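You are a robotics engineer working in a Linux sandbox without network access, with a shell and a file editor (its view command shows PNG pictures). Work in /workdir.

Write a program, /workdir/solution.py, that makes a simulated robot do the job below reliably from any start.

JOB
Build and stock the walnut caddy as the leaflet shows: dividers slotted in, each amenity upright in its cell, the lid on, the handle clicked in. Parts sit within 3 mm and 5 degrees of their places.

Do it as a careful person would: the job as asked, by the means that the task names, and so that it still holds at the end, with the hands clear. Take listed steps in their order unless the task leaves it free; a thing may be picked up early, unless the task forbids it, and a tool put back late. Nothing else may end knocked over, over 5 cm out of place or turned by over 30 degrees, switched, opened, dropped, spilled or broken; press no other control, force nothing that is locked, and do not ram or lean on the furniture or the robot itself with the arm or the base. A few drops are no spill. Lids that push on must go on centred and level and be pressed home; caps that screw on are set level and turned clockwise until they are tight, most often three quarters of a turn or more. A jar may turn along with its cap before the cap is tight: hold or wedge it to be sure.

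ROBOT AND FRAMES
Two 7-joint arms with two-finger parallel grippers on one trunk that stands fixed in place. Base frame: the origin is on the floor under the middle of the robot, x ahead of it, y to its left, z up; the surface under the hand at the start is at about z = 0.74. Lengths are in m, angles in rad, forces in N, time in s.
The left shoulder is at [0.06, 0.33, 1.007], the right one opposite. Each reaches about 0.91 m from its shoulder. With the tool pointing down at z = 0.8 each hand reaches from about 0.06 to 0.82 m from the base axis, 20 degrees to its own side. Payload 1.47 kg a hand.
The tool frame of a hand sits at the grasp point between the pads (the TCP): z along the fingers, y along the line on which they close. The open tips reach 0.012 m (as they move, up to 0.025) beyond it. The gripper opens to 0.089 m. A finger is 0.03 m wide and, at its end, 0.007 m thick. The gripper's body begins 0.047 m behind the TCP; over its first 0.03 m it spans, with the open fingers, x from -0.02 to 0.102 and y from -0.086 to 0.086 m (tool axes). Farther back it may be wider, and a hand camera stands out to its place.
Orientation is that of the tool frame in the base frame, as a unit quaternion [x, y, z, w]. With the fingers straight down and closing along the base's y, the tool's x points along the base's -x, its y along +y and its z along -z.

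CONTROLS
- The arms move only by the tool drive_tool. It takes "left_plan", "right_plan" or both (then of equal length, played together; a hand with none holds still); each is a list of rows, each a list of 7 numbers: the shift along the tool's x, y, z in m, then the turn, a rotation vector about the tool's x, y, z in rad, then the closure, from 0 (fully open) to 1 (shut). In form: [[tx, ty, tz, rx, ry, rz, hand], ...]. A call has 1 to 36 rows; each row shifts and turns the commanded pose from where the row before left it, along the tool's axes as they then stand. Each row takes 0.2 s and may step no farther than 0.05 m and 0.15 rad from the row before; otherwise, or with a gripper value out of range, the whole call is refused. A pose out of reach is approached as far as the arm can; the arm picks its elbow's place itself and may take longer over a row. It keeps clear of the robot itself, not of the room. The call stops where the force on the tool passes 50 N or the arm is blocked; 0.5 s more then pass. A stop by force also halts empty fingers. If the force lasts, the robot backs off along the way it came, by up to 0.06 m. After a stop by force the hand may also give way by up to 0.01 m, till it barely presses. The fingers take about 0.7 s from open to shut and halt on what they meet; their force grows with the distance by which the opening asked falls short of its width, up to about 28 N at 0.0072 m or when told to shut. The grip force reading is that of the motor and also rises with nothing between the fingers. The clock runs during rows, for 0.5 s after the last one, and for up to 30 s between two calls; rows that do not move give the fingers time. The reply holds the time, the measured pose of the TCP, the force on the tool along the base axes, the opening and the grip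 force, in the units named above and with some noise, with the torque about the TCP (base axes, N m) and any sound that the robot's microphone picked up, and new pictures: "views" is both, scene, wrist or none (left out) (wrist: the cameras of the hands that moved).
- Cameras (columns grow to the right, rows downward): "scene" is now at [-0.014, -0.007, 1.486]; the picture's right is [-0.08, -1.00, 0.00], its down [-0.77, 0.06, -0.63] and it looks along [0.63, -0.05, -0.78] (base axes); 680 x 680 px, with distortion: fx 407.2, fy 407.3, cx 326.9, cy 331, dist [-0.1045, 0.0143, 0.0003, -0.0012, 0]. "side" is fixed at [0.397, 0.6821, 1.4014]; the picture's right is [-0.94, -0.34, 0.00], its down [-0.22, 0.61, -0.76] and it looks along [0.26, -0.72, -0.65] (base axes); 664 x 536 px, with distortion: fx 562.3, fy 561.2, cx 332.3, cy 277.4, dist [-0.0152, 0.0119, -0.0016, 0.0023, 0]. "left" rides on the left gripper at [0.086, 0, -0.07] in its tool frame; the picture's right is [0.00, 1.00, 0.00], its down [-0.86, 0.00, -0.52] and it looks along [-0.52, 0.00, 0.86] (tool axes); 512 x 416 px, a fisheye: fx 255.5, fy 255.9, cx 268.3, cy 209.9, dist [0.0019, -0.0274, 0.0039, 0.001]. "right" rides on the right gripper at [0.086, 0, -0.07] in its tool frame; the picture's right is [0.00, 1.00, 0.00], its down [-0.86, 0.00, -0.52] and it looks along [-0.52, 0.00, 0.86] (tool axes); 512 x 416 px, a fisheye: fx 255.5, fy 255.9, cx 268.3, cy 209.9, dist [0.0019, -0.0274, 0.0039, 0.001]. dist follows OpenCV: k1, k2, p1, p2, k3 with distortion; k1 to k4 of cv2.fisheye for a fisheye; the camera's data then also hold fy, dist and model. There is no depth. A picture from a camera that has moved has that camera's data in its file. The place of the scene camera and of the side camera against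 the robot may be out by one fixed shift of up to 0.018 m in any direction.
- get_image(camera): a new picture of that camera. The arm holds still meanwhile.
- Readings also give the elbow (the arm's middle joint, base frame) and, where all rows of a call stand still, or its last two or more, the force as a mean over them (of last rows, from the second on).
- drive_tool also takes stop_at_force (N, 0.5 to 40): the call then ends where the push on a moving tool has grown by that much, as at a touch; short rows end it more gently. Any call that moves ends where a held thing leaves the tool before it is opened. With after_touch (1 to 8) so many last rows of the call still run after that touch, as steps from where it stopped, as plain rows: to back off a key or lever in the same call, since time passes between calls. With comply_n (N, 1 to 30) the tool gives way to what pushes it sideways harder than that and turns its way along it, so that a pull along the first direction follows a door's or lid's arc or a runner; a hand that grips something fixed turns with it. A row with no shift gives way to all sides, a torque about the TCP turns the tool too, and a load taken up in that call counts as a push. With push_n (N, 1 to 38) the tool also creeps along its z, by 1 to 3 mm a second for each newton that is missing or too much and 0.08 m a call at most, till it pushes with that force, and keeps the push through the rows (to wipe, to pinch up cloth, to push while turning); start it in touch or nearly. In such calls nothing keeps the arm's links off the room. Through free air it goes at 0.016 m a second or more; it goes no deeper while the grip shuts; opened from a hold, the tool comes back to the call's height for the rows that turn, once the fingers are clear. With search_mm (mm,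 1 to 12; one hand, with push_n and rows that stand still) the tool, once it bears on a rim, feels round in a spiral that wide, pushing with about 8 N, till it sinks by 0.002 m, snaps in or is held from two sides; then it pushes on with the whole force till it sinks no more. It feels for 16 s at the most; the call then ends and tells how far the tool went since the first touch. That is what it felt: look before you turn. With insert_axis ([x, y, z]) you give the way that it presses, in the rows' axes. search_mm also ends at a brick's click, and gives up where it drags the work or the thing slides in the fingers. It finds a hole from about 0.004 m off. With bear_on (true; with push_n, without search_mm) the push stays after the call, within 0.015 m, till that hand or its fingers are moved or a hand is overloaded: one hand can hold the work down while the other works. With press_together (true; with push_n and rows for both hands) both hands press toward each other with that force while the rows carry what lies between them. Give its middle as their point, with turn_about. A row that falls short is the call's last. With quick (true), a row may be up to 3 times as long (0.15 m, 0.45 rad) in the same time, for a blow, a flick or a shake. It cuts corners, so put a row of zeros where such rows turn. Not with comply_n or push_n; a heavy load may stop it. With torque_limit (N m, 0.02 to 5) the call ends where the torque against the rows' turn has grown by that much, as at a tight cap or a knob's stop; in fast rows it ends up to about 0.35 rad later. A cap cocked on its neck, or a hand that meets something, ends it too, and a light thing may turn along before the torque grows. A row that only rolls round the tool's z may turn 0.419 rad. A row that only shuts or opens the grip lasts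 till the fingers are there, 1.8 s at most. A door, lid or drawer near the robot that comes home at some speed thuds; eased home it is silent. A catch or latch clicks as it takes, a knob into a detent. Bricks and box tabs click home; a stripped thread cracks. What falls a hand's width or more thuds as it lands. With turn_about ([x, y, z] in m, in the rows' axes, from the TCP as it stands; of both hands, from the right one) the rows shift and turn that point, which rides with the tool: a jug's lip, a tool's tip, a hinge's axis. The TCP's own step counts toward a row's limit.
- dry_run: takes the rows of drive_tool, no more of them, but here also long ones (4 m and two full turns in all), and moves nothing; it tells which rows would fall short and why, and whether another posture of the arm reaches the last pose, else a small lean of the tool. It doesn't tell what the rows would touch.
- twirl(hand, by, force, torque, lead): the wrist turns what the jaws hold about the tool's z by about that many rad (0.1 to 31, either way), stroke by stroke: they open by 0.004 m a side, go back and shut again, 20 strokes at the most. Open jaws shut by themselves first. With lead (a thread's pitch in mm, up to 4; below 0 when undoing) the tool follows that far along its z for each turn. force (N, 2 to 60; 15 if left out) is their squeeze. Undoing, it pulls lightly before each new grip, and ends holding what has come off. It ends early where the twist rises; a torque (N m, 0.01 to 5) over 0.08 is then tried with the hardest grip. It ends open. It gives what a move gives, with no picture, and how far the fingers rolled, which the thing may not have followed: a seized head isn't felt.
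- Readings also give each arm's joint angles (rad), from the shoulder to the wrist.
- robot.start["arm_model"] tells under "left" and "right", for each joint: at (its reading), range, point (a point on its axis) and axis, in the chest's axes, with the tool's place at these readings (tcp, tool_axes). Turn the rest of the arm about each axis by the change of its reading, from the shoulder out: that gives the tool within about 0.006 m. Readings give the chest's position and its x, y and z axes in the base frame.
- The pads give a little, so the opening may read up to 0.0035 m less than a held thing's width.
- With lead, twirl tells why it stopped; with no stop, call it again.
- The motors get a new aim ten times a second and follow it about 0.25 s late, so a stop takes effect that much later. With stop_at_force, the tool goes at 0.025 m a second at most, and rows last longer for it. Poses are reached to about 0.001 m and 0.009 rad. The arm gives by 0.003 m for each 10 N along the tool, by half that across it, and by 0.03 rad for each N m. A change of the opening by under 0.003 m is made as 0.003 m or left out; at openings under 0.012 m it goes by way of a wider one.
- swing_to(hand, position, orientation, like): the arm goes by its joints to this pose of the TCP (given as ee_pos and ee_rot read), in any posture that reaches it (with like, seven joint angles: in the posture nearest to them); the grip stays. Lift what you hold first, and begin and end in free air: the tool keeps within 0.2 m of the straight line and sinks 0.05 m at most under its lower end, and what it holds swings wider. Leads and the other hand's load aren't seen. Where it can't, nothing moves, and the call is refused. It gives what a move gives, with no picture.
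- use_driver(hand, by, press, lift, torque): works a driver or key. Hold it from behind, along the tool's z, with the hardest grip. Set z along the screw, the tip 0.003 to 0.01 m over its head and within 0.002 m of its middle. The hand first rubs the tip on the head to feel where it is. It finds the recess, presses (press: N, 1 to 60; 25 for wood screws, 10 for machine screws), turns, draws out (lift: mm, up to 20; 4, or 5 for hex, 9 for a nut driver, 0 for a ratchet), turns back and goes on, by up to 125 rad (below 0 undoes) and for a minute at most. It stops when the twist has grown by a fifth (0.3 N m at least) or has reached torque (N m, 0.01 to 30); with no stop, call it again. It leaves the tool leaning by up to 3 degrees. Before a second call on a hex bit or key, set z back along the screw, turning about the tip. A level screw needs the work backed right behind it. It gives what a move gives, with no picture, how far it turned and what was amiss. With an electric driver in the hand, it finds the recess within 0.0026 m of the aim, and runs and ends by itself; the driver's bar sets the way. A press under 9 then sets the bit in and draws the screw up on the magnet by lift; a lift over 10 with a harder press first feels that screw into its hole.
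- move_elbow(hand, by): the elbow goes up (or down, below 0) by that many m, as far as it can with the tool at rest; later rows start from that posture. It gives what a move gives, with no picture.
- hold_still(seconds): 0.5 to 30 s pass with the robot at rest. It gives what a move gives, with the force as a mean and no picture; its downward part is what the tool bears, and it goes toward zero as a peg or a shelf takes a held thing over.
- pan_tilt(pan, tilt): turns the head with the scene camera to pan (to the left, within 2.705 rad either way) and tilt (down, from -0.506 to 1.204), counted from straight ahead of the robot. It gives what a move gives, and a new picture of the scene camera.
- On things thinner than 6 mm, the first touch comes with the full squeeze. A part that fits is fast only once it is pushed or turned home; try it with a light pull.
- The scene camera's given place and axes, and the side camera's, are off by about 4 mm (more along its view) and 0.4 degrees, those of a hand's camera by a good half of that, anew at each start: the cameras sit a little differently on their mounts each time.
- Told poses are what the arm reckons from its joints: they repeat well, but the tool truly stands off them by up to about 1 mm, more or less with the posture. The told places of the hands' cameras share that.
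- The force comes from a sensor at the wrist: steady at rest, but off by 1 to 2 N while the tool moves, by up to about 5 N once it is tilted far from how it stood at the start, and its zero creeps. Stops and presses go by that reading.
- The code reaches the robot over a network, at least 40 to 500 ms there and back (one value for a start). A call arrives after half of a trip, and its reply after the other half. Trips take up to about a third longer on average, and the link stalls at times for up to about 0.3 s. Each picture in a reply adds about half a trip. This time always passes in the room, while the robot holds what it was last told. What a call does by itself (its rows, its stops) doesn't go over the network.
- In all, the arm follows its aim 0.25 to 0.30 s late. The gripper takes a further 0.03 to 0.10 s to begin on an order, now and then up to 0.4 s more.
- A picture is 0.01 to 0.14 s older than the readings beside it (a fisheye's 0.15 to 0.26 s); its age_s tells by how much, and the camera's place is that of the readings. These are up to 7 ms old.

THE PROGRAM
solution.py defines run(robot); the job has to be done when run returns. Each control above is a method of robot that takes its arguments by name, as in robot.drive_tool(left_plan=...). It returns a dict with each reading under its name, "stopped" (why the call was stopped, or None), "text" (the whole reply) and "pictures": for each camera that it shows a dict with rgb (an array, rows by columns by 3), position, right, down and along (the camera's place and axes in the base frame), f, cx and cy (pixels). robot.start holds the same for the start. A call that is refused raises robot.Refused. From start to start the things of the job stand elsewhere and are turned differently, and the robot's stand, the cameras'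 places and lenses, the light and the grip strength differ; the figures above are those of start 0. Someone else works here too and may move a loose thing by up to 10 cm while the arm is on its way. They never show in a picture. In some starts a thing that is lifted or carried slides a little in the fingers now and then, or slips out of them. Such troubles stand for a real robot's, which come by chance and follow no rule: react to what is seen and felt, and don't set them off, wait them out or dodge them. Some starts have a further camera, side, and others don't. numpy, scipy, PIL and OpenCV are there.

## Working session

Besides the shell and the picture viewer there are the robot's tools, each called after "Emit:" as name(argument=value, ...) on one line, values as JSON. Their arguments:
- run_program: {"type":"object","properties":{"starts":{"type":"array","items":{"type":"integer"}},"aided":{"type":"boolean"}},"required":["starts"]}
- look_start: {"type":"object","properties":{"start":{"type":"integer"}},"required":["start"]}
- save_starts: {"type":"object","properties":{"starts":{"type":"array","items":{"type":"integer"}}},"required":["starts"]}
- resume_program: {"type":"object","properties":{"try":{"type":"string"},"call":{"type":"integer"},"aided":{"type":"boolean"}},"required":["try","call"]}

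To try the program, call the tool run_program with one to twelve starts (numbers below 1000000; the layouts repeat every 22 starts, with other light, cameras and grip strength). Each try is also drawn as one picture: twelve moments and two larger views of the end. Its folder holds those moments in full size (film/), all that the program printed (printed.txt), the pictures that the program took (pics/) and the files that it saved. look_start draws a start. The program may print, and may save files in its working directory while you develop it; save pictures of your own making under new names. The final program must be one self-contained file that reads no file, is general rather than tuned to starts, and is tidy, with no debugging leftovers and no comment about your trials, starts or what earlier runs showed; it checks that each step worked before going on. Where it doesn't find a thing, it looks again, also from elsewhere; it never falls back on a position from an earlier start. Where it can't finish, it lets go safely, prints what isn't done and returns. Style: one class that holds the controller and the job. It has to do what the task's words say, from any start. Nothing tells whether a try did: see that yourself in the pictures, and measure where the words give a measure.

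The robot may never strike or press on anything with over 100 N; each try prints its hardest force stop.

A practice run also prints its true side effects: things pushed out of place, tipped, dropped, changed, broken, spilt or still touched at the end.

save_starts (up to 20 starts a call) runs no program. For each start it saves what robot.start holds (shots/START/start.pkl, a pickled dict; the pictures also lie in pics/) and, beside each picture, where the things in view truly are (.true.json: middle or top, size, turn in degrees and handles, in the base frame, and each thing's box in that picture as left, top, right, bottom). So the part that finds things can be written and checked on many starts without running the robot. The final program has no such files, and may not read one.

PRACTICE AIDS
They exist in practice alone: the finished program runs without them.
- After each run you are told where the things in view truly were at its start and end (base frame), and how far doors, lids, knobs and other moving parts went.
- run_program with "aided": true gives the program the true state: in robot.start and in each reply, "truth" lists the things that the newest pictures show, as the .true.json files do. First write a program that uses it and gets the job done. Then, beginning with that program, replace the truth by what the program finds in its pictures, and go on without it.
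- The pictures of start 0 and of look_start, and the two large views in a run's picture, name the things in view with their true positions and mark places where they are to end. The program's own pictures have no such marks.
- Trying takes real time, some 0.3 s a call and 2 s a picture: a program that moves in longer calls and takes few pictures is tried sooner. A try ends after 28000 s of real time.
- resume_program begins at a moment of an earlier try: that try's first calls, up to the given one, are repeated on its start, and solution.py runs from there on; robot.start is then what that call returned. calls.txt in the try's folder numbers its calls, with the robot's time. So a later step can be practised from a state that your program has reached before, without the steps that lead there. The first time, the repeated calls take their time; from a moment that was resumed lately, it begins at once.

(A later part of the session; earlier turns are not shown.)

```bash
cd /workdir && ls src && wc -l src/* && cat src/65_carry.py
```

```text
00_head.py
03_const.py
05_colours.py
10_math.py
20_shapes.py
30_vision.py
50_class.py
55_look.py
60_plan.py
65_carry.py
70_job.py
75_finish.py
80_run.py
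    15 src/00_head.py
    28 src/03_const.py
    51 src/05_colours.py
   224 src/10_math.py
   369 src/20_shapes.py
   392 src/30_vision.py
   229 src/50_class.py
   324 src/55_look.py
   153 src/60_plan.py
   276 src/65_carry.py
   118 src/70_job.py
    21 src/75_finish.py
     4 src/80_run.py
  2204 total

    # ------------------------------------------------------------ picking and putting down

    def grasp(self, plan, goal):
        """Takes the open fingers to a hold and shuts them. Tells whether they have the thing."""
        thing, hand, hold = plan.thing, plan.hand, plan.hold
        if self.feel_to(hand, backed(goal, 0.03), 6):
            end, force, step = (backed(goal, -4 * MM), 3, 3 * MM) if hold.rough else (goal, 6, 5 * MM)
            self.feel_to(hand, end, force, step)
        if np.linalg.norm((self.tool_pose(hand) - goal)[:3, 3]) < 6 * MM:
            self.set_gap(hand, hold.width - CARTON_SQUEEZE if thing.shape.kind == "carton" else 0)
            log("   grip", self.gap(hand), self.reading[hand + "_finger_force"], self.force(hand), (self.tool_pose(hand) - goal)[:3, 3] / MM)
            squeezed = hold.rough and plan.purpose == "aside"
            if self.holds(hand) and (squeezed or abs(self.gap(hand) - hold.width) < 5 * MM):
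                miss = (invert(self.tool_pose(hand)) @ goal)[:3, 3]
                thing.hand, thing.width = hand, max(hold.width, self.gap(hand))
                thing.grip = shifted(invert(hold.tool), miss * [1, 0, 1])
                thing.pose = self.tool_pose(hand) @ thing.grip
                return True
            self.set_gap(hand, plan.gap)
        self.drive(hand, [plan.path[0]], step=0.015)
        return False

    def pick(self, plan):
        """Takes hold of a thing after a last look at it. Tells whether the hand has it."""
        thing, before = plan.thing, plan.thing.pose
        if not self.enter(plan.hand, plan.path, plan.gap):
            return False
        view = self.look(plan.hand)
        seen = self.follow_tray(view) if plan.purpose == "nudge" else self.track(thing, [view])
        if not seen or not self.review(view, thing):
            return False
        goal = thing.pose @ invert(before) @ plan.source.tool
        if np.linalg.norm((goal - plan.source.tool)[:3, 3]) > 5 * MM:
            return False
        if not self.grasp(plan, goal):
            self.lose(thing)
        return thing.sure

    def drag(self, hand, path):
        """Sets the shut fingertips lightly on a thing and draws it along."""
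        above, start, end = path
        log(" plan drag", hand, desc(start), (end - start)[:3, 3])
        if not self.enter(hand, path, 0):
            return
        touched = not self.feel_to(hand, shifted(start, -Z * 6 * MM), 3, 2 * MM)
        if touched and self.aim[hand][2, 3] < start[2, 3] + 5 * MM:
            self.drive(hand, [shifted(self.aim[hand], -Z * MM)])
            self.feel_to(hand, shifted(self.aim[hand], (end - start)[:3, 3]), 8, 2 * MM)
        self.drive(hand, [hover(self.arms[hand], self.aim[hand])], step=0.015)

    def hand_over(self, relay):
        """Holds a thing up for the other hand to take. Gives that hand's plan, or None if it hasn't got it."""
        thing, giver, before = relay.thing, relay.hand, relay.target.frame
        plan = self.carry(thing, before) and self.plan(thing, [self.goal(thing)], "home", hands=[other_hand(giver)])
        if not plan or not self.enter(plan.hand, plan.path, plan.gap):
            return None
        log(" relay", pd(plan))
        before, thing.grip = thing.pose, self.sight_load(thing, [self.look(plan.hand)])
        thing.pose = self.tool_pose(giver) @ thing.grip
        if not self.grasp(plan, thing.pose @ invert(before) @ plan.source.tool):
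            return None
        self.set_gap(giver, relay.gap)
        self.drive(giver, [backed(self.aim[giver], 0.08)], step=0.015)
        self.park(giver)
        return plan

    def carry(self, thing, goal):
        """Takes a held thing up and over to just above a pose."""
        hand, end = thing.hand, goal @ invert(thing.grip)
        way = self.route(self.aim[hand], end, self.gap(hand), self.solids(hand), apply(thing.grip, thing.shape.cloud))
        return (way is not None and self.drive(hand, way[1:2], step=0.012)
                and self.drive(hand, way[2:3], step=0.025, angle=0.1))

    def sight_load(self, thing, views):
        """How a held thing sits between the pads in these views, where it may have slid or turned."""
        self.screen_for(thing, views)
        here = self.tool_pose(thing.hand)
        axes, start = here[:3, :3], here @ thing.grip
        slack = [3 * MM, 0.8 * MM * len(views), 3 * MM, 0.01, 0.05, 0.01]
        if thing is self.handle:
            slack = [3 * MM] * 3 + [0.04, 0.02, 0.01]
        slid = climb(views, thing, start, 3 * MM, 4 * DEG, axes.T[::2], axes.T[1:2])[0]
        fits = [fit_edges(views, thing.shape, frame, slack, axes)[:2] for frame in (start, slid)]
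        scores = [merit(views, thing, *fit) for fit in fits]
        frame = fits[int(scores[1] > scores[0] + 0.08)][0]
        change = invert(here) @ frame @ invert(thing.grip)
        log("   load", views[0].hand, len(views), "shift", ((apply(invert(here) @ frame, thing.shape.middle) - apply(thing.grip, thing.shape.middle)) / MM).round(1),
            "turn", (turn_between(np.eye(4), change) / DEG).round(1), np.round(scores, 2))
        return invert(here) @ frame

    def side_views(self, thing):
        """Pictures of a held thing from two sides, taken by the other hand."""
        hand = other_hand(thing.hand)
        point, side = apply(thing.pose, [0, 0, 0.01]), side_of(self.arms[hand])
        views = [view for yaws in ([20, 30, 10, 45], [65, 55, 75, 85])
                 for view in self.look_at(hand, point, -side * np.array(yaws) * DEG, lean=0.4)]
        self.park(hand)
        return views

    def check_grip(self, thing, view, closely):
        """Corrects how a thing sits in the hand, where that has changed or has to be known exactly.

        The other hand's camera tells that best; the hand's own is the last resort.
        """
        seen = thing.grip if is_long(thing.shape) else self.sight_load(thing, [view])
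        offset, angle = misfit(thing.shape, seen, thing.grip)
        views = self.aligned(self.side_views(thing)) if closely or offset > 3 * MM or angle > 4 * DEG else []
        if views:
            thing.grip = self.sight_load(thing, views)
        elif closely:
            thing.grip = seen

    def height_over(self, thing, target):
        return (apply(thing.pose, thing.shape.middle) - apply(target, thing.shape.middle))[2]

    def tool_for(self, thing, target, height):
        return shifted(target, Z * height) @ invert(thing.grip)

    def feel_in(self, thing, target, depth, spacing=0.0):
        """Lowers a held thing into an opening this deep; where it meets the rim, it tries round about."""
        hand = thing.hand
        around = [turn(Z * a * DEG) @ X * spacing for a in (0, 180, 60, 240, 120, 300)] if spacing else []
        for offset in [0 * X, *around]:
            trial = shifted(target, offset)
            if self.drive(hand, [self.tool_for(thing, trial, depth + 5 * MM)], step=0.012):
                lag = (self.aim[hand] - self.tool_pose(hand))[:3, 3] * [0.7, 0.7, 0]
                self.feel_to(hand, shifted(self.tool_for(thing, trial, -3 * MM), lag), 4, (2 if spacing else 3) * MM)
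            if not thing.hand:
                return False
            log("   in", (offset / MM).round(1), ((thing.pose - target)[:3, 3] / MM).round(1))
            if self.height_over(thing, target) < 0.4 * depth:
                return True
        return False

    def press(self, hand, forces):
        """Pushes straight down ever harder, yielding sideways, until something snaps. Then it relaxes."""
        snaps, rest, axes = self.snaps, self.force(hand), self.aim[hand][:3, :3]
        for force in forces:
            aside = (self.force(hand) - rest) * [1, 1, 0] * 0.15 * MM
            rows = [[*(aside @ axes), 0, 0, 0]] + [[0] * 6] * 8
            if not self.play(hand, rows, push_n=force, insert_axis=(-axes[2]).tolist()) or self.snaps > snaps:
                break
        self.feel_to(hand, shifted(self.aim[hand], Z * 0.012), 2, MM)

    def centre(self, thing):
        """Slides a held thing that has come to rest to the middle of its cell. Tells whether it is still held."""
        hand, goal = thing.hand, self.goal(thing)
        offset, twist = (goal - thing.pose)[:3, 3] * [1, 1, 0], 0.0
        if thing.shape.kind == "carton":
            twist = min((turn_between(thing.pose, twin)[2] for twin in alike(thing.shape, goal)), key=abs)
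        if np.linalg.norm(offset) > 0.8 * MM or abs(twist) > 1.5 * DEG:
            self.feel_to(hand, shifted(turned(self.aim[hand], Z * twist, thing.pose[:3, 3]), offset), 5, MM)
        return bool(thing.hand)

    def press_lid(self, target):
        """Presses the lid down until it is home."""
        hand = self.lid.hand
        for force in (5, 12, 22, 35):
            self.feel_to(hand, shifted(self.aim[hand], -Z * 0.012), force, MM)
            if not self.lid.hand or self.height_over(self.lid, target) < 1.5 * MM:
                break
        return bool(self.lid.hand) and self.height_over(self.lid, target) < 2.5 * MM

    def click_handle(self, target, snaps):
        """Pushes the handle down its sockets. Tells whether it is home and stands a light pull."""
        hand = self.handle.hand
        if self.snaps == snaps:
            self.press(hand, (10, 18, 26, 32, 38, 38))
        fast = not self.feel_to(hand, shifted(self.aim[hand], Z * 5 * MM), 3, MM) and self.handle.hand
        log("   click", self.snaps - snaps, fast, self.height_over(self.handle, target))
        return bool(fast) and (self.snaps > snaps or self.height_over(self.handle, target) < 2 * MM)

    def slot_in(self, thing, target):
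        """Dips one end of a divider into its groove, then the other, and pushes it down."""
        hand, half = thing.hand, thing.shape.half[0]
        slope = 4.5 * MM / half
        for across, way in ((0, 1), (0, -1), (1, 1), (-1, -1), (1, -1), (-1, 1)):
            trial = target @ pose((-1.3 * MM * way, across * MM, 0), turn(Y * slope * way))
            clear = self.drive(hand, [self.tool_for(thing, trial, 0.039)], step=0.01, angle=0.03)
            rest = self.torque(hand)
            if clear and self.feel_to(hand, self.tool_for(thing, trial, 0.030), 3, MM):
                self.feel_to(hand, shifted(self.aim[hand], target[:3, 0] * way * 2.6 * MM), 2, 0.5 * MM)
                corner = apply(self.aim[hand] @ thing.grip, X * half * way)
                level = shifted(turned(self.aim[hand], -target[:3, 1] * slope * way, corner), -Z * MM)
                for aside in (0, 1, 2, -1, -2):
                    swung = turned(level, Z * aside * 0.6 * MM / half, corner)
                    if not thing.hand or not self.feel_to(hand, swung, 5, MM if aside == 0 else 0.25 * MM):
                        break
                    tipping = way * (self.torque(hand) - rest) @ target[:3, 1]
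                    log("   tipping", aside, round(tipping, 2))
                    if tipping < 0.12:
                        self.feel_to(hand, shifted(swung, -Z * 0.028), 12, 2 * MM)
                        break
            if not thing.hand:
                return False
            log("   slot", across, way, ((thing.pose - target)[:3, 3] / MM).round(1))
            if self.height_over(thing, target) < 0.02:
                return self.height_over(thing, target) < 2.5 * MM
        return False

    def seat(self, thing, target):
        """Brings a held thing down to its place in the way that its kind needs. Tells whether it got there."""
        if thing.shape.kind == "divider":
            return self.slot_in(thing, target)
        if thing is self.handle:
            snaps = self.snaps
            return self.feel_in(thing, target, RIM - HANDLE_SEAT, 1.8 * MM) and self.click_handle(target, snaps)
        if thing is self.lid:
            return self.feel_in(thing, target, 7 * MM, 1.3 * MM) and self.press_lid(target) and self.centre(thing)
        return self.feel_in(thing, target, RIM - FLOOR) and self.centre(thing)

    def deliver(self, plan):
        """Takes a held thing to the plan's end. Tells whether it rests there."""
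        thing, target = plan.thing, plan.target.frame
        if plan.purpose == "nudge":
            return self.centre(thing)
        for attempt in range(3):
            if not thing.hand or not self.carry(thing, target):
                return False
            if plan.hold.rough:
                return self.feel_in(thing, target, 0.03)
            view, tray = self.look(plan.hand), self.tray.pose
            if plan.purpose == "home" and not (self.follow_tray(view)
                                               or any(map(self.follow_tray, self.side_views(thing)))):
                return False
            target = self.tray.pose @ invert(tray) @ target
            self.check_grip(thing, view, attempt > 0 or is_long(thing.shape))
            if not self.holds(plan.hand):
                self.lose(thing)
            elif self.seat(thing, target) if plan.purpose == "home" else self.feel_in(thing, target, 0.02):
                return True
        return False

    def set_down(self, thing, frame):
        """Takes a held thing back to where it came from, or else lowers it until it rests."""
        if self.carry(thing, frame) and self.feel_in(thing, frame, 0.012, MM):
            return
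        if thing.hand:
            self.feel_to(thing.hand, shifted(self.aim[thing.hand], -Z * 0.25), 4, 4 * MM)

    def let_go(self, hand):
        """Opens the fingers a little and draws them up clear of what they held."""
        thing = self.load(hand)
        if thing:
            if self.tool_pose(hand)[2, 3] > self.aim[hand][2, 3] + MM:
                self.drive(hand, [at_height(self.aim[hand], self.tool_pose(hand)[2, 3])])
            thing.hand = None
            self.set_gap(hand, max(thing.width + SNUG - 2 * MM, 0.014))
        self.drive(hand, [hover(self.arms[hand], self.aim[hand])], step=0.015)

    def transfer(self, plan):
        """Carries out a plan and looks where the thing then stands. Tells whether it was delivered."""
        thing = plan.thing
        log(" plan", thing.name, plan.purpose, pd(plan))
        if not self.pick(plan):
            return False
        refuge = thing.pose
        if plan.purpose == "relay" and (onward := self.hand_over(plan)):
            plan, refuge = onward, next(iter(self.free_poses(thing, 0)), refuge)
        delivered = plan.purpose != "relay" and self.deliver(plan)
        if not delivered and thing.hand:
            self.set_down(thing, refuge)
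        self.let_go(plan.hand)
        if not delivered or not thing.sure or plan.hold.rough:
            self.lose(thing)
        elif thing is self.handle:
            thing.pose = self.goal(thing)
        else:
            thing.pose = shifted(thing.pose, -Z * self.height_over(thing, plan.target.frame))
            view = self.look(plan.hand)
            if plan.purpose != "aside":
                self.follow_tray(view)
            if self.track(thing, [view]) and plan.purpose == "aside" and tilt_of(thing.pose) < 20 * DEG:
                self.orient(thing, [view])
        return delivered
```

```bash
cd /workdir && cat src/60_plan.py src/70_job.py src/75_finish.py src/80_run.py
```

```text
    # ------------------------------------------------------------ planning transfers

    def options(self, thing, hands, holds, sources, targets):
        """Every hand, hold and pair of poses by which a thing might go, each with a first cost."""
        found = []
        for hand, hold in product(hands, holds):
            starts = [make_end(self.arms[hand], thing.shape, hold, *pair) for pair in sources]
            ends = [make_end(self.arms[hand], thing.shape, hold, *pair) for pair in targets if any(starts)]
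            failed = [before for used, before in thing.setbacks if used == hand]
            for source in filter(None, starts):
                repeats = sum(np.abs(source.tool - before).max() < 0.3 for before in failed)
                cost = hold.cost + source.cost + 0.3 * len(failed) + repeats
                found += [Record(thing=thing, hand=hand, hold=hold, source=source, target=target,
                                 cost=cost + target.cost + 0.15 * abs(source.winding - target.winding))
                          for target in ends if target and repeats < 3 and abs(source.winding - target.winding) < 2.9]
        return found

    def plan(self, thing, goals, purpose, holds=None, hands=HANDS, beside=()):
        """The easiest transfer of a thing to one of these poses, or None.

        Its purpose is "home", "aside", "nudge" (within its cell) or "relay" (to the other hand).
        beside: further solids that will be in the way until the thing is taken.
        """
        shape, present = thing.shape, [*self.solids(hands[0], without=thing), *beside]
        later = self.solids(thing.hand or hands[0], without=thing)
        margin = np.interp(thing.tries, [3, 7, 12], [0, -1.5, -4]) * MM
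        sources = [(frame, 0.0) for frame in alike(shape, thing.pose)]
        if shape.kind == "divider" and not holds:
            sources += [(frame @ pose(rotation=turn(X * a * DEG)), 1.0) for frame, _ in sources for a in (-4, 4)]
        targets = [(frame, 0.0) for goal in goals for frame in alike(shape, goal)]
        options = self.options(thing, hands, holds or shape.holds, sources, targets)
        queue = [(option.cost, k, False, option) for k, option in enumerate(options)]
        heapq.heapify(queue)
        tries = 0
        while queue and tries < 25:
            cost, k, measured, option = heapq.heappop(queue)
            ends = ((option.source, present), (option.target, later))
            if not all(end.reachable is not False and self.room_at(end, option.hold.width + SNUG, solids) > margin
                       for end, solids in ends):
                continue
            if not measured:
                cost += sum(2 * np.exp(-end.room / (2.5 * MM)) for end, _ in ends)
                heapq.heappush(queue, (cost, k, True, option))
            elif all(self.can_reach(option.hand, end, solids) for end, solids in ends):
                tries += 1
                if self.complete(option, present, later):
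                    option.purpose = purpose
                    return option
        return None

    def can_reach(self, hand, end, solids):
        if end.reachable is None:
            end.reachable = self.entry(hand, [hover(self.arms[hand], end.tool), end.tool], 0, solids) is not None
        return end.reachable

    def room_at(self, end, gap, solids):
        """Clearance of the gripper on its way down to a hold."""
        if end.room is None:
            end.room = self.room([backed(end.tool, h) for h in (0, 0.02, 0.045)], gap, solids)
        return end.room

    def complete(self, option, present, later):
        """Adds the whole path and the opening to an option. Tells whether the arm can follow it."""
        thing, arm, width = option.thing, self.arms[option.hand], option.hold.width
        start, end = option.source.tool, option.target.tool
        way = self.route(start, end, width, later, apply(invert(option.hold.tool), thing.shape.cloud))
        if way is None:
            return False
        descent = [backed(start, h) for h in (0, 0.02, 0.045)]
        option.gap = next((width + extra for extra in (0.022, 0.014)
                           if self.room(descent, width + extra, present) > min(5 * MM, option.source.room)),
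                          width + SNUG)
        option.path = [hover(arm, start), *way, hover(arm, end)]
        solids = present + placed(thing.shape.solids, thing.pose)
        return self.entry(option.hand, option.path, option.gap, solids) is not None

    def free_poses(self, thing, tilt):
        """Poses at this tilt at clear places beside the mat, those that suit both arms first."""
        shape, solids = thing.shape, self.solids("left", without=thing)[1:]
        yaws = (90,) if is_long(shape) else range(90, 271, 30) if tilt % 180 else (0, 30, 60)[:12 // shape.symmetry]
        frames = [resting(shape, tilt * DEG, yaw * DEG) for yaw in yaws or (0,)]
        spots = lattice(np.arange(0.32, 0.6, 0.03), spread(0.45, 0.05), [self.station[2, 3] - MAT])
        rooms = np.array([clearance(apply(frames[0], shape.cloud[::5]) + spot, solids, enough=0.08) for spot in spots])
        order = np.argsort(np.abs(spots[:, 1]) + np.abs(spots[:, 0] - 0.38) - 6 * rooms)
        return [shifted(frame, spots[k]) for k in order[rooms[order] > 0.03][:3] for frame in frames]

    def plan_from(self, frame, thing, *task, **options):
        """The transfer that would be planned if the thing were at this pose."""
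        before, thing.pose = thing.pose, frame
        plan = self.plan(thing, *task, **options)
        thing.pose = before
        return plan

    def plans_aside(self, thing, tilt, holds):
        """Transfers to each new clear pose at this tilt in turn, the easiest first."""
        goals, frame = self.free_poses(thing, tilt), thing.pose
        while True:
            goals = [goal for goal in goals if np.greater(misfit(thing.shape, goal, frame), [0.02, 15 * DEG]).any()]
            plan = self.plan(thing, goals, "aside", holds)
            if not plan:
                return
            yield plan
            frame = plan.target.frame

    def plan_detour(self, thing, awkward=False):
        """A transfer to a clear place: as nearly upright as can be, and so that the next can right it further."""
        shape = thing.shape
        holds = spare_holds(shape, thing.pose) if awkward or is_long(shape) else shape.holds
        if is_long(shape):
            tilts = (88, -88) if thing is self.handle else [min(tilt_of(thing.pose) / DEG, 155)]
            return first(first(self.plans_aside(thing, tilt, holds)) for tilt in tilts)
        better, poor = [], None
        for tilt in shape.tilts:
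            for plan in self.plans_aside(thing, tilt, holds):
                if not better or self.plan_from(plan.target.frame, thing, better, "aside"):
                    return plan
                poor = poor or plan
            better += self.free_poses(thing, tilt)
        return poor

    def plan_relay(self, thing):
        """A transfer of a long thing that lies flat to where the other hand can take it by its top."""
        hands = sorted(HANDS, key=lambda h: np.linalg.norm(thing.pose[:3, 3] - shoulder(self.arms[h])))
        for (x, z), hand in product(np.roll(MEETINGS, thing.tries // 4, 0), hands):
            meeting = pose((x, 0, z), turn(X * side_of(self.arms[hand]) * 45 * DEG)) @ pose(-thing.shape.core)
            plan = self.plan(thing, [meeting], "relay", thing.shape.relays, [hand])
            if plan:
                giver = plan.path[3]
                if self.plan_from(giver @ invert(plan.hold.tool), thing, [self.goal(thing)], "home",
                                  hands=[other_hand(hand)], beside=placed(gripper(34).solids, giver)):
                    return plan
        return None

    def plan_drag(self, thing):
        """A hand, and a path for its shut fingertips, that draw a thing by its top to where it has most room."""
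        solids, cloud = self.solids("left", without=thing), apply(thing.pose, thing.shape.cloud)
        core = apply(thing.pose, thing.shape.core)
        level = cloud[::5] * [1, 1, 0] + Z * core[2]
        walls = [solid for solid in solids if top_of(solid) > core[2]]
        strokes = [turn(Z * a * DEG) @ X * length for a in range(0, 360, 15) for length in (0.012, 0.024)]
        spaces = [np.min([distance(level + stroke, wall) for wall in walls], 0).clip(max=0.025).mean()
                  for stroke in strokes]
        for k, ahead, quarter, hand in product(np.argsort(spaces)[:-13:-1], (0, 6, 12, 15), range(4), HANDS):
            start = tool(core + unit(strokes[k]) * ahead * MM, heading(strokes[k]) + quarter * np.pi / 2)
            under = (np.abs(apply(invert(start), cloud)[:, :2]) < [0.015, 0.007]).all(1)
            if under.any():
                start = at_height(start, cloud[under, 2].max() + fingertip(0))
                path = [hover(self.arms[hand], start), start, shifted(start, strokes[k])]
                if self.room(along(path, 0.01, 1), 0, solids) > 1.5 * MM \
                        and self.entry(hand, path, 0, self.solids(hand)):
                    return hand, path
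        return None

    # ------------------------------------------------------------ the job

    def goal(self, thing):
        return self.tray.pose @ thing.place

    def is_seated(self, thing):
        """Whether a small thing stands level in its cell or on its jar, so that a nudge brings it home."""
        if not thing.sure or is_long(thing.shape):
            return False
        offset = (thing.pose - self.goal(thing))[:3, 3]
        return tilt_of(thing.pose) < 2 * DEG and np.linalg.norm(offset) < 8 * MM and abs(offset[2]) < 2.5 * MM

    def is_home(self, thing, limit=2.0):
        """Whether a thing is at its place, within a limit in mm. Heights are felt, so those seen count for little."""
        goal = self.goal(thing)
        frame = shifted(thing.pose, Z * 0.6 * (goal - thing.pose)[2, 3]) if tilt_of(thing.pose) < 1 else thing.pose
        offset, angle = misfit(thing.shape, frame, goal)
        log("   misfit", thing.name, round(offset / MM, 1), round(angle / DEG, 1))
        return thing.sure and offset < np.interp(thing.tries, [3, 7], [limit, 2.7]) * MM and angle < 3.5 * DEG

    def lid_is_on(self):
        return self.lid.pose is not None and \
            misfit(self.lid.shape, self.lid.pose, self.jar.pose @ pose(Z * LID_SEAT))[0] < 0.015

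    def in_the_way(self, thing, reach):
        """Loose things this near to where a thing is or belongs, the nearest first."""
        clouds = apply(thing.pose, thing.shape.cloud), apply(self.goal(thing), thing.shape.cloud)
        gaps = [(min(clearance(cloud, placed(other.shape.solids, other.pose), enough=reach) for cloud in clouds), k)
                for k, other in enumerate(self.steps) if other is not thing and other.sure and not other.done]
        return [self.steps[k] for gap, k in sorted(gaps) if gap < reach]

    def destination(self, thing):
        return self.jar.pose @ pose(Z * LID_SEAT) if thing is self.lid else self.goal(thing)

    def blockers(self, thing):
        """Loose things that lie where this one is to go."""
        cloud = apply(self.destination(thing), thing.shape.cloud)
        return [other for other in self.in_the_way(thing, 2 * MM)
                if clearance(cloud, placed(other.shape.solids, other.pose)) < 2 * MM]

    def next_transfer(self, thing):
        """A transfer that brings a thing to its place, or nearer to that; None if there is none."""
        if thing is self.jar and self.lid_is_on():
            self.lid.done = False
            return self.plan_detour(self.lid)
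        if self.is_seated(thing) and (plan := self.plan(thing, [self.goal(thing)], "nudge")):
            return plan
        blocking = self.blockers(thing)
        plan = None if blocking else self.plan(thing, [self.destination(thing)], "home")
        if not plan and not blocking and thing.shape.relays:
            plan = self.plan_relay(thing)
        movable = blocking or [thing] + self.in_the_way(thing, 0.06)
        easy = movable[:1] + [other for other in movable[1:] if not is_long(other.shape)]
        return plan or first(map(self.plan_detour, easy)) or first(self.plan_detour(other, True) for other in movable)

    def inspect(self):
        """Looks over the stocked tray from all round and notes what is off its place."""
        centre, views = self.tray.pose[:3, 3] + Z * 0.05, []
        for hand in HANDS:
            side = side_of(self.arms[hand])
            for yaws in ([0, 15, -15], [80, 65, 95]):
                views += self.look_at(hand, centre, side * np.array(yaws) * DEG, lean=0.3)
        if not any([self.follow_tray(view) for view in views]):
            return
        self.aligned(views)
        for thing in self.amenities + [self.lid]:
            if thing.done and not (thing is self.jar and (self.lid.done or self.is_seated(self.lid))):
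                thing.done = self.track(thing, views) and self.is_home(thing, 2.4)

    def next_thing(self):
        """Searches for all that has got lost. Gives the first thing that is not at its place, or None."""
        if not self.tray.sure and not any(map(self.locate_tray, range(3))):
            raise RuntimeError("the tray is not to be found")
        for thing in self.steps:
            if not thing.sure and thing.misses < 2:
                self.locate(thing)
        for thing in self.steps:
            if not thing.done:
                if not thing.sure and not self.locate(thing):
                    raise RuntimeError(f"the {thing.name} is not to be found")
                thing.done = self.is_home(thing)
                if not thing.done:
                    return thing
                if thing is self.lid:
                    self.jar.pose = thing.pose @ pose(-Z * LID_SEAT)
                self.mark(thing.name)
        return None

    def attempt(self, thing):
        """Makes one transfer toward getting a thing to its place.

        Where there is none, what is stuck is looked at anew, and every other time first drawn into the open.
        """
        if thing.tries >= TRIES:
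            raise RuntimeError(f"the {thing.name} won't go to its place")
        thing.tries += 1
        plan = self.next_transfer(thing)
        if not plan:
            log(" NO PLAN", thing.name)
            stuck = first(self.blockers(thing)) or thing
            if thing.tries % 2 and not self.is_seated(stuck) and (stroke := self.plan_drag(stuck)):
                self.drag(*stroke)
            stuck.setbacks.clear()
            self.lose(stuck)
        elif not self.transfer(plan):
            plan.thing.setbacks.append((plan.hand, plan.source.tool))

    def build(self):
        """Brings everything to its place in order, with an inspection before the lid, the handle and the end."""
        self.take_stock(self.get_bearings())
        inspected = False
        while (thing := self.next_thing()) or not inspected:
            inspected = not inspected and (thing is None or thing is self.lid or thing is self.handle)
            if inspected:
                self.inspect()
            else:
                self.attempt(thing)

    def stand_clear(self):
        """Sets down whatever a hand still holds and takes both hands out of the way."""
        for hand in HANDS:
            thing = self.load(hand)
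            if thing:
                self.set_down(thing, next(iter(self.free_poses(thing, tilt_of(thing.pose) / DEG)), thing.pose))
                self.let_go(hand)
        for hand in HANDS:
            self.park(hand)

    def work(self):
        """Does the job as far as it can be done, ends with the hands clear and tells what is left."""
        for stage in (self.build, self.stand_clear):
            try:
                stage()
            except Exception as trouble:
                log(__import__("traceback").format_exc())
                print("Stopped:", trouble)
        left = [thing.name for thing in self.steps if not thing.done]
        print("Not done: " + ", ".join(left) if left else "The caddy is built and stocked.")


def run(robot):
    CaddyBuilder(robot).work()
```

```bash
cd /workdir && cat src/00_head.py src/03_const.py src/50_class.py
```

```text
"""Builds and stocks the walnut amenity caddy with two arms and their hand cameras."""

import heapq
from functools import lru_cache
from itertools import product
from types import SimpleNamespace as Record

import cv2
import numpy as np
from scipy import ndimage
from scipy.spatial.transform import Rotation

MM = 0.001
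DEG = np.pi / 180
HANDS = ("left", "right")
OPEN = 0.0888
SNUG = 0.007
TABLE_HEIGHT = 0.74
PERCH_HEIGHT = 1.03
PARK = (0.40, 0.42)
MEETINGS = ((0.38, 0.88), (0.33, 0.89), (0.43, 0.90))
MAT = 0.012
FLOOR = 0.010
RIM = 0.040
PITCH = 0.052
LID_SEAT = 0.037
HANDLE_SEAT = 0.0135
CARTON_SQUEEZE = 0.0035

# The leaflet's plan: rows from the back to the front, each from the left to the right.
ROWS = (
    (("mouth rinse", "blue"), ("hair balm", "yellow"), ("bath foam", "pink"), ("hand cream", "white")),
    (("sewing kit", "red"), ("shoe sponge", "black"), ("cotton buds", "green"), ("shaving foam", "orange")),
    (("face scrub", "teal"), ("body butter", "purple"), ("foot soak", "grey"), ("cream jar", "cream")),
)
PALE = ("black", "cream", "grey", "white")

# Least merit of a pose: found by a search, found by the last search, and only checked.
FOUND = 0.8
LIKELY = 0.62
CONFIRMED = 0.5

TRIES = 24


# ---------------------------------------------------------------- the controller

def first(results):
    return next(filter(None, results), None)


def other_hand(hand):
    return HANDS[hand == "left"]


class CaddyBuilder:
    """The controller of both arms and the job."""

    def __init__(self, robot):
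        self.robot = robot
        self.reading = dict(robot.start)
        axes = Rotation.from_matrix(np.array(robot.start["chest axes"]).T).as_matrix()
        chest = pose(robot.start["chest position"], axes)
        self.arms = {hand: make_arm(robot.start["arm_model"][hand], chest) for hand in HANDS}
        self.aim = {hand: self.tool_pose(hand) for hand in HANDS}
        self.asked_gap = dict.fromkeys(HANDS, OPEN)
        self.mount = {hand: np.zeros(6) for hand in HANDS}
        self.table_colour = {}
        self.parked = set()
        self.snaps = 0
        self.station = None
        self.tops = [box((570, 0, TABLE_HEIGHT / MM - 50), (400, 900, 50))]
        self.fixtures = []

        self.tray = self.make_thing("tray", tray_shape())
        long, short = divider_shape(209, (-52, 0, 52), 24), divider_shape(157, (-26, 26), 6)
        self.dividers = [self.make_thing("long divider", long, (x * PITCH, 0, FLOOR), 90) for x in (-0.5, 0.5)]
        self.dividers += [self.make_thing("short divider", short, (0, y * PITCH, FLOOR)) for y in (-1, 0, 1)]
        shapes = [bottle_shape] * 4 + [carton_shape] * 4 + [pot_shape] * 3 + [jar_shape]
        self.amenities = []
        for (row, column), shape in zip(product(range(3), range(4)), shapes):
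            name, colour = ROWS[row][column]
            cell = ((1 - row) * PITCH, (1.5 - column) * PITCH, FLOOR)
            self.amenities.append(self.make_thing(name, shape(colour), cell))
        self.jar = self.amenities[-1]
        self.lid = self.make_thing("lid", lid_shape(), self.jar.place[:3, 3] + Z * LID_SEAT)
        self.handle = self.make_thing("handle", handle_shape(), (0, 0, HANDLE_SEAT), 90)
        self.leaflet = self.make_thing("leaflet", leaflet_shape())
        self.steps = [*self.dividers, *self.amenities[:8], self.jar, *self.amenities[8:11], self.lid, self.handle]
        self.things = [self.tray, self.leaflet, *self.steps]

    @staticmethod
    def make_thing(name, shape, position=(0, 0, 0), yaw=0):
        """place: where it belongs on the tray; pose: where it was last; sure: that it is still there."""
        return Record(name=name, shape=shape, place=pose(position, turn(Z * yaw * DEG)), pose=None, sure=False,
                      hand=None, grip=None, width=None, done=False, tries=0, misses=0, setbacks=[])

    def lose(self, thing):
        """Gives up a thing's pose. It stays an obstacle, set down where it was, until it is found."""
        if thing.hand:
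            thing.pose = at_height(thing.pose, min(thing.pose[2, 3], self.station[2, 3] + RIM))
        thing.sure, thing.hand, thing.done = False, None, False

    def solids(self, hand, without=None, doubtful=True):
        """Everything known that is in this hand's way, but for one thing and what it holds."""
        other = other_hand(hand)
        found = self.tops + self.fixtures
        for thing in self.things:
            if thing is not without and thing.pose is not None and thing.hand != hand and (thing.sure or doubtful):
                found += placed(thing.shape.solids, thing.pose)
        if self.load(other):
            links = forward(self.arms[other], self.joints(other))[1][0] / MM
            found += placed(gripper(round(self.gap(other) / MM)).solids, self.tool_pose(other))
            found += [rod(links[3], links[5], 90), rod(links[5], links[6], 90)]
        return found

    # ------------------------------------------------------------ moving

    def tool_pose(self, hand):
        rotation = Rotation.from_quat(self.reading[hand + "_ee_rot"]).as_matrix()
        return pose(self.reading[hand + "_ee_pos"], rotation)

    def joints(self, hand):
        return np.array([self.reading[hand + "_joint angles"]])

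    def gap(self, hand):
        return self.reading[hand + "_finger_gap"]

    def force(self, hand):
        return np.array(self.reading[hand + "_ft_force"])

    def torque(self, hand):
        return np.array(self.reading[hand + "_ft_torque"])

    def load(self, hand):
        return next((thing for thing in self.things if thing.hand == hand), None)

    def holds(self, hand):
        return self.gap(hand) > self.asked_gap[hand] + 1.5 * MM

    def play(self, hand, rows, **options):
        """Runs rows of a shift and a turn each. Tells whether they ran to their end."""
        closure = float(np.clip(1 - self.asked_gap[hand] / OPEN, 0, 1))
        rows = [[*map(float, row), closure] for row in rows]
        self.parked.discard(hand)
        load = self.load(hand)
        for k in range(0, len(rows), 36):
            reply = self.robot.drive_tool(**{hand + "_plan": rows[k:k + 36]}, **options)
            self.reading.update(reply)
            self.snaps += "snap" in reply["text"]
            if load:
                load.pose = self.tool_pose(hand) @ load.grip
                if "left the tool" in (reply["stopped"] or "") or not self.holds(hand):
                    self.lose(load)
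            if reply["stopped"] or "out of reach" in reply["text"] or (load and not load.hand):
                self.aim[hand] = self.tool_pose(hand)
                return False
        return True

    def drive(self, hand, path, step=0.04, angle=0.13, **options):
        """Takes the tool along straight ways through these poses and lets it come to rest."""
        poses = [self.aim[hand], *along([self.aim[hand], *path], step, angle)]
        moves = [invert(a) @ b for a, b in zip(poses, poses[1:])]
        rows = [[*move[:3, 3], *Rotation.from_matrix(move[:3, :3]).as_rotvec()] for move in moves]
        self.aim[hand] = path[-1]
        return self.play(hand, rows + [[0] * 6] * 2, **options)

    def feel_to(self, hand, goal, force, step=5 * MM):
        """Moves straight to a pose, ending at a touch. Tells whether it met nothing."""
        return self.drive(hand, [goal], step=step, angle=0.03, stop_at_force=force)

    def set_gap(self, hand, gap):
        if abs(gap - self.asked_gap[hand]) > 0.5 * MM:
            self.asked_gap[hand] = gap
            self.play(hand, [[0] * 6] * 3)

    def swing(self, hand, goal, posture):
        try:
            self.reading.update(self.robot.swing_to(
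                hand=hand, position=goal[:3, 3].tolist(), like=posture.tolist(),
                orientation=Rotation.from_matrix(goal[:3, :3]).as_quat().tolist()))
        except self.robot.Refused:
            return False
        self.parked.discard(hand)
        arrived = not self.reading["stopped"] and np.linalg.norm((self.tool_pose(hand) - goal)[:3, 3]) < 3 * MM
        self.aim[hand] = goal if arrived else self.tool_pose(hand)
        return arrived

    # ------------------------------------------------------------ planning ways

    @staticmethod
    def room(poses, gap, solids, load=None):
        """Least clearance of the gripper, and of points that ride with it, over some poses."""
        parts = gripper(round(gap / MM))
        cloud, room = parts.cloud, parts.room
        if load is not None:
            cloud, room = np.vstack([cloud, load]), np.concatenate([room, np.zeros(len(load))])
        return clearance(np.vstack([apply(p, cloud) for p in poses]), solids, np.tile(room, len(poses)))

    def route(self, start, goal, gap, solids, load=None):
        """The lowest way from one tool pose to another that passes clear of everything."""
        for height in np.arange(min(start[2, 3], goal[2, 3]), PERCH_HEIGHT + 0.05, 0.012):
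            ends = [at_height(end, max(height, end[2, 3])) for end in (start, goal)]
            if all(self.room([end], gap, solids, load) > 0.012 for end in ends) and \
                    self.room(along(ends, 0.02, 0.15), gap, solids, load) > 0.012:
                return [start, *ends, goal]
        return None

    def entry(self, hand, path, gap, solids):
        """A way from a perch to the start of a path, and postures there that can follow both."""
        arm = self.arms[hand]
        if max(overreach(arm, p) for p in path) > 0:
            return None
        top = perch(arm, path[0])
        joints = postures(arm, top)
        if not len(joints) or ease(arm, joints, [top, *path]).max() < 0 or self.room([top], OPEN, solids) < 0.027:
            return None
        way = self.route(top, path[0], gap, solids)
        if way is None:
            return None
        spare = ease(arm, joints, way + path[1:])
        order = np.argsort(0.04 * np.abs(joints - self.joints(hand)).sum(1) - spare)
        return Record(way=way, postures=joints[order[spare[order] > 0]]) if spare.max() > 0 else None

    def rise(self, hand):
        """Takes the hand up to a perch."""
        for _ in range(3):
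            here = self.aim[hand]
            top = perch(self.arms[hand], here)
            if here[2, 3] > PERCH_HEIGHT - 0.035 and here[0, 3] < 0.63:
                return
            way = self.route(here, top, self.gap(hand), self.solids(hand)) or [at_height(here, PERCH_HEIGHT), top]
            self.drive(hand, way)

    def swing_is_clear(self, hand, posture):
        arm, joints = self.arms[hand], np.linspace(self.joints(hand)[0], posture, 25)
        links = link_room(arm, joints)
        return (links.min() >= min(0, links[0] - 0.05)
                and self.room(forward(arm, joints)[0], self.gap(hand), self.solids(hand)) > 0.025)

    def enter(self, hand, path, gap):
        """Brings the empty hand to the start of a path, in a posture that can follow all of it."""
        arm = self.arms[hand]
        if not self.load(other_hand(hand)):
            self.park(other_hand(hand))
        way = self.route(self.aim[hand], path[0], max(gap, self.gap(hand)), self.solids(hand))
        if way is None or ease(arm, self.joints(hand), way + path[1:])[0] < 0.15:
            entry = self.entry(hand, path, gap, self.solids(hand))
            if entry is None:
                return False
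            self.rise(hand)
            way = entry.way
            if not any(self.swing_is_clear(hand, p) and self.swing(hand, way[0], p) for p in entry.postures):
                return False
        self.asked_gap[hand] = gap
        return self.drive(hand, way[1:])

    def park(self, hand):
        """Takes the hand out to its own side. Where no swing is clear, it first goes straight that way."""
        arm = self.arms[hand]
        goal = overhead(arm, PARK[0], PARK[1] * side_of(arm))
        joints = postures(arm, goal)
        for _ in range(5):
            if hand in self.parked:
                return
            self.rise(hand)
            merit = ease(arm, joints, [goal, goal]) - 0.04 * np.abs(joints - self.joints(hand)).sum(1)
            if any(self.swing_is_clear(hand, p) and self.swing(hand, goal, p) for p in joints[np.argsort(-merit)]):
                self.parked.add(hand)
            else:
                self.drive(hand, [shifted(self.aim[hand], unit((goal - self.aim[hand])[:3, 3]) * 0.08)])
        raise RuntimeError(f"the {hand} arm can't get clear")
```

```bash
cd /workdir && cat src/10_math.py; grep -n "def hover" -A14 src/*.py | head -40
```

```text
# ---------------------------------------------------------------- poses

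X, Y, Z = np.eye(3)


def unit(v):
    return v / (np.linalg.norm(v, axis=-1, keepdims=True) + 1e-12)


def turn(vector):
    return cv2.Rodrigues(np.asarray(vector, float))[0]


def turn_between(start, end):
    """Rotation vector, in base axes, from one pose's orientation to another's."""
    return Rotation.from_matrix(end[:3, :3] @ start[:3, :3].T).as_rotvec()


def pose(position=(0, 0, 0), rotation=np.eye(3)):
    matrix = np.eye(4)
    matrix[:3, :3], matrix[:3, 3] = rotation, position
    return matrix


def invert(frame):
    return np.linalg.inv(frame)


def apply(frame, points):
    return np.asarray(points, float) @ frame[:3, :3].T + frame[:3, 3]


def shifted(frame, offset):
    return pose(frame[:3, 3] + offset, frame[:3, :3])


def at_height(frame, height):
    return shifted(frame, Z * (height - frame[2, 3]))


def turned(frame, vector, pivot):
    rotation = turn(vector)
    return pose(pivot + rotation @ (frame[:3, 3] - pivot), rotation @ frame[:3, :3])


def heading(vector):
    return np.arctan2(vector[1], vector[0])


def tool(position, yaw=0.0, lean=0.0):
    """Tool pointing down, its camera behind it, then leant ahead and yawed."""
    return pose(position, turn(Z * yaw) @ turn(-Y * lean) @ np.diag([-1.0, 1.0, -1.0]))


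def aimed(point, yaw, lean, distance):
    """A tool pose whose camera sees a point from this far, below the fingers in the picture."""
    frame = tool(point, yaw, lean)
    return shifted(frame, -frame[:3, :3] @ (np.array([0.086, 0, -0.07]) + distance * np.array([-0.39, 0, 0.92])))


def between(start, end, step, angle):
    """Poses on the straight way from start (left out) to end."""
    offset, vector = end[:3, 3] - start[:3, 3], turn_between(start, end)
    count = int(max(np.linalg.norm(offset) / step, np.linalg.norm(vector) / angle)) + 1
    return [pose(start[:3, 3] + offset * k / count, turn(vector * k / count) @ start[:3, :3])
            for k in range(1, count + 1)]


def along(poses, step, angle):
    return [p for a, b in zip(poses, poses[1:]) for p in between(a, b, step, angle)]


def lattice(*axes):
    return np.stack(np.meshgrid(*axes, indexing="ij"), -1).reshape(-1, len(axes))


def spread(half, step):
    count = int(round(half / step))
    return np.arange(-count, count + 1) * step


# ---------------------------------------------------------------- arm kinematics

def make_arm(model, chest):
    axes = unit(np.array(model["axis"], float))
    skew = np.cross(np.eye(3)[None], axes[:, None])
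    tcp = pose(model["tcp"], Rotation.from_matrix(np.array(model["tool_axes"]).T).as_matrix())
    low, high = np.array(model["range"]).T
    return Record(zero=np.array(model["at"]), points=np.array(model["point"]), axes=axes,
                  skew=skew, tcp=tcp, chest=chest, low=low, high=high)


def forward(arm, joints):
    """Tool poses, joint places and joint axes for a batch of postures."""
    frame = np.tile(arm.chest, (len(joints), 1, 1))
    link = np.tile(np.eye(4), (len(joints), 1, 1))
    points, axes = [], []
    for angle, point, axis, skew in zip((joints - arm.zero).T, arm.points, arm.axes, arm.skew):
        points.append(frame[:, :3, :3] @ point + frame[:, :3, 3])
        axes.append(frame[:, :3, :3] @ axis)
        angle = angle[:, None, None]
        link[:, :3, :3] = np.eye(3) + np.sin(angle) * skew + (1 - np.cos(angle)) * (skew @ skew)
        link[:, :3, 3] = point - link[:, :3, :3] @ point
        frame = frame @ link
    return frame @ arm.tcp, np.stack(points, 1), np.stack(axes, 1)


def inverse(arm, joints, goal, rounds, locked=()):
    """Least joint motion toward a tool pose. Gives the postures and what they miss by."""
    for k in range(rounds + 1):
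        frame, points, axes = forward(arm, joints)
        twist = Rotation.from_matrix(goal[:3, :3] @ frame[:, :3, :3].transpose(0, 2, 1))
        error = np.hstack([goal[:3, 3] - frame[:, :3, 3], 0.3 * twist.as_rotvec()])
        miss = np.linalg.norm(error, axis=1)
        if k == rounds or miss.max() < 3e-4:
            return joints, miss
        rates = np.concatenate([np.cross(axes, frame[:, None, :3, 3] - points), 0.3 * axes], 2)
        rates[:, list(locked)] = 0
        normal = rates.transpose(0, 2, 1) @ rates + 1e-4 * np.eye(6)
        step = (rates @ np.linalg.solve(normal, error[..., None]))[..., 0]
        joints = joints + step / np.maximum(1, np.abs(step).max(1, keepdims=True) / 0.4)


def shoulder(arm):
    return apply(arm.chest, arm.points[0])


def side_of(arm):
    return np.sign(shoulder(arm)[1])


def overreach(arm, goal):
    """By how much the wrist would have to be farther out than the straight arm allows."""
    offset = goal[:3, 3] - 0.247 * goal[:3, 2] - shoulder(arm)
    axial = offset @ goal[:3, 2]
    return np.hypot(axial, np.sqrt(max(0.0, offset @ offset - axial ** 2)) - 0.076) - 0.646


def perch(arm, goal):
    """A pose like this one, high up and drawn back and in, where the arm is free to swing."""
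    offset = (goal[:3, 3] - shoulder(arm)) * [1, 1, 0]
    span = np.clip(np.linalg.norm(offset), 0.38, 0.54)
    top = at_height(pose(shoulder(arm) + unit(offset) * span, goal[:3, :3]), PERCH_HEIGHT)
    wrist = apply(top, -0.29 * Z)[1]
    return shifted(top, Y * (np.clip(wrist, -0.49, 0.49) - wrist))


def azimuth(arm, point):
    return heading(point - shoulder(arm))


def winding(arm, goal):
    """How far the wrist is rolled from the end of its range at a tool pose, from 0 to a full turn."""
    yaw = heading(goal[:3, 1]) - np.pi / 2
    return side_of(arm) * (yaw - azimuth(arm, goal[:3, 3] - 0.247 * goal[:3, 2])) % (2 * np.pi)


def postures(arm, goal):
    """Postures with the elbow up that reach a tool pose."""
    swivel = -side_of(arm) * azimuth(arm, goal[:3, 3] - 0.247 * goal[:3, 2])
    seeds = np.array([[swivel - 0.8 * twist, 0.3, twist, 1.7, -0.3 * twist, bend, roll]
                      for twist in (-0.6, -0.2, 0.2, 0.6, 1.0) for bend in (1.0, -0.3) for roll in (-2, 0, 2)])
    joints, miss = inverse(arm, seeds, goal, 20, locked=[2])
    joints = (joints[miss < MM] + np.pi) % (2 * np.pi) - np.pi
    return joints[np.unique(np.round(joints / 0.2), axis=0, return_index=True)[1]]


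def link_room(arm, joints):
    """How far elbow and hand keep from the table, the walls, the shoulders and the parked hand, in units of 0.2 m."""
    frame, points, _ = forward(arm, joints)
    elbow, wrist = points[:, 3], points[:, 5]
    hand = np.stack([wrist, points[:, 6], frame[:, :3, 3]], 1)[:, :, None, :2]
    posts = np.array([shoulder(arm)[:2], shoulder(arm)[:2] * [1, -1], np.array(PARK) * [1, -side_of(arm)]])
    return 5 * np.min([wrist[:, 2] - TABLE_HEIGHT - 0.13, wrist[:, 0] - 0.08, elbow[:, 2] - 1.0,
                       0.56 - np.abs(elbow[:, 1]), side_of(arm) * elbow[:, 1] - 0.05,
                       (np.linalg.norm(hand - posts, axis=3) - [0.21, 0.25, 0.21]).min((1, 2))], 0)


def ease(arm, joints, path):
    """How far each posture keeps from all limits while it follows a path; below 0, it can't."""
    low = np.maximum(arm.low + 0.12, [-1.7, -0.9, -1.4, 0.55, -2.6, -1.2, -4])
    high = np.minimum(arm.high - 0.12, [2.2, 1.7, 1.7, 2.85, 2.6, 2.5, 4])
    spare = np.full(len(joints), 0.6)
    for goal in along(path, 0.05, 0.2):
        before = joints
        joints, miss = inverse(arm, joints, goal, 4)
        spare = np.min([spare, (joints - low).min(1), (high - joints).min(1), 500 * (1.5 * MM - miss),
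                        1.0 - np.abs(joints - before).max(1), link_room(arm, joints)], 0)
        if spare.max() < 0:
            break
    return spare


def overhead(arm, x, y, height=PERCH_HEIGHT):
    """A tool pose that points down here, facing ahead as nearly as the wrist's roll allows."""
    side = side_of(arm)
    return tool((x, y, height), side * max(0.0, side * azimuth(arm, np.array([x, y, 0])) + 0.45))


def backed(goal, height):
    """A tool pose drawn back from a hold: upward, but along the pads where these are tilted."""
    return shifted(goal, unit(Z - goal[2, 1] * goal[:3, 1]) * height)


def hover(arm, goal):
    """A pose over this one from which the camera has a good view, as far as the arm reaches."""
    poses = [backed(goal, height) for height in (0.06, 0.05, 0.04, 0.03)]
    return next((p for p in poses if overreach(arm, p) < -0.01), poses[-1])


def make_end(arm, shape, hold, frame, cost):
    """One end of a transfer with what it costs the arm, or None where the arm can't be there."""
    goal = frame @ hold.tool
    slant, roll = np.arccos(np.clip(-goal[2, 2], -1, 1)), abs(goal[2, 1]) * (0.2 if is_long(shape) else 1)
    if slant > 58 * DEG or roll > (0.55 if shape.kind == "carton" else 0.3):
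        return None
    spare, wound = -overreach(arm, backed(goal, 0.03)), winding(arm, goal)
    if spare < 5 * MM or abs(wound - np.pi) > np.pi - 0.3:
        return None
    cost += (0.8 * slant + 0.8 * slant ** 2 + 3 * roll + 0.03 * wound
             + max(0.0, 1 - spare / 0.03) + max(0.0, abs(wound - np.pi) - 2.5))
    return Record(frame=frame, tool=goal, cost=cost, winding=wound, room=None, reachable=None)
src/10_math.py:207:def hover(arm, goal):
src/10_math.py-208-    """A pose over this one from which the camera has a good view, as far as the arm reaches."""
src/10_math.py-209-    poses = [backed(goal, height) for height in (0.06, 0.05, 0.04, 0.03)]
src/10_math.py-210-    return next((p for p in poses if overreach(arm, p) < -0.01), poses[-1])
src/10_math.py-211-
src/10_math.py-212-
src/10_math.py-213-def make_end(arm, shape, hold, frame, cost):
src/10_math.py-214-    """One end of a transfer with what it costs the arm, or None where the arm can't be there."""
src/10_math.py-215-    goal = frame @ hold.tool
src/10_math.py-216-    slant, roll = np.arccos(np.clip(-goal[2, 2], -1, 1)), abs(goal[2, 1]) * (0.2 if is_long(shape) else 1)
src/10_math.py-217-    if slant > 58 * DEG or roll > (0.55 if shape.kind == "carton" else 0.3):
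src/10_math.py-218-        return None
src/10_math.py-219-    spare, wound = -overreach(arm, backed(goal, 0.03)), winding(arm, goal)
src/10_math.py-220-    if spare < 5 * MM or abs(wound - np.pi) > np.pi - 0.3:
src/10_math.py-221-        return None
```

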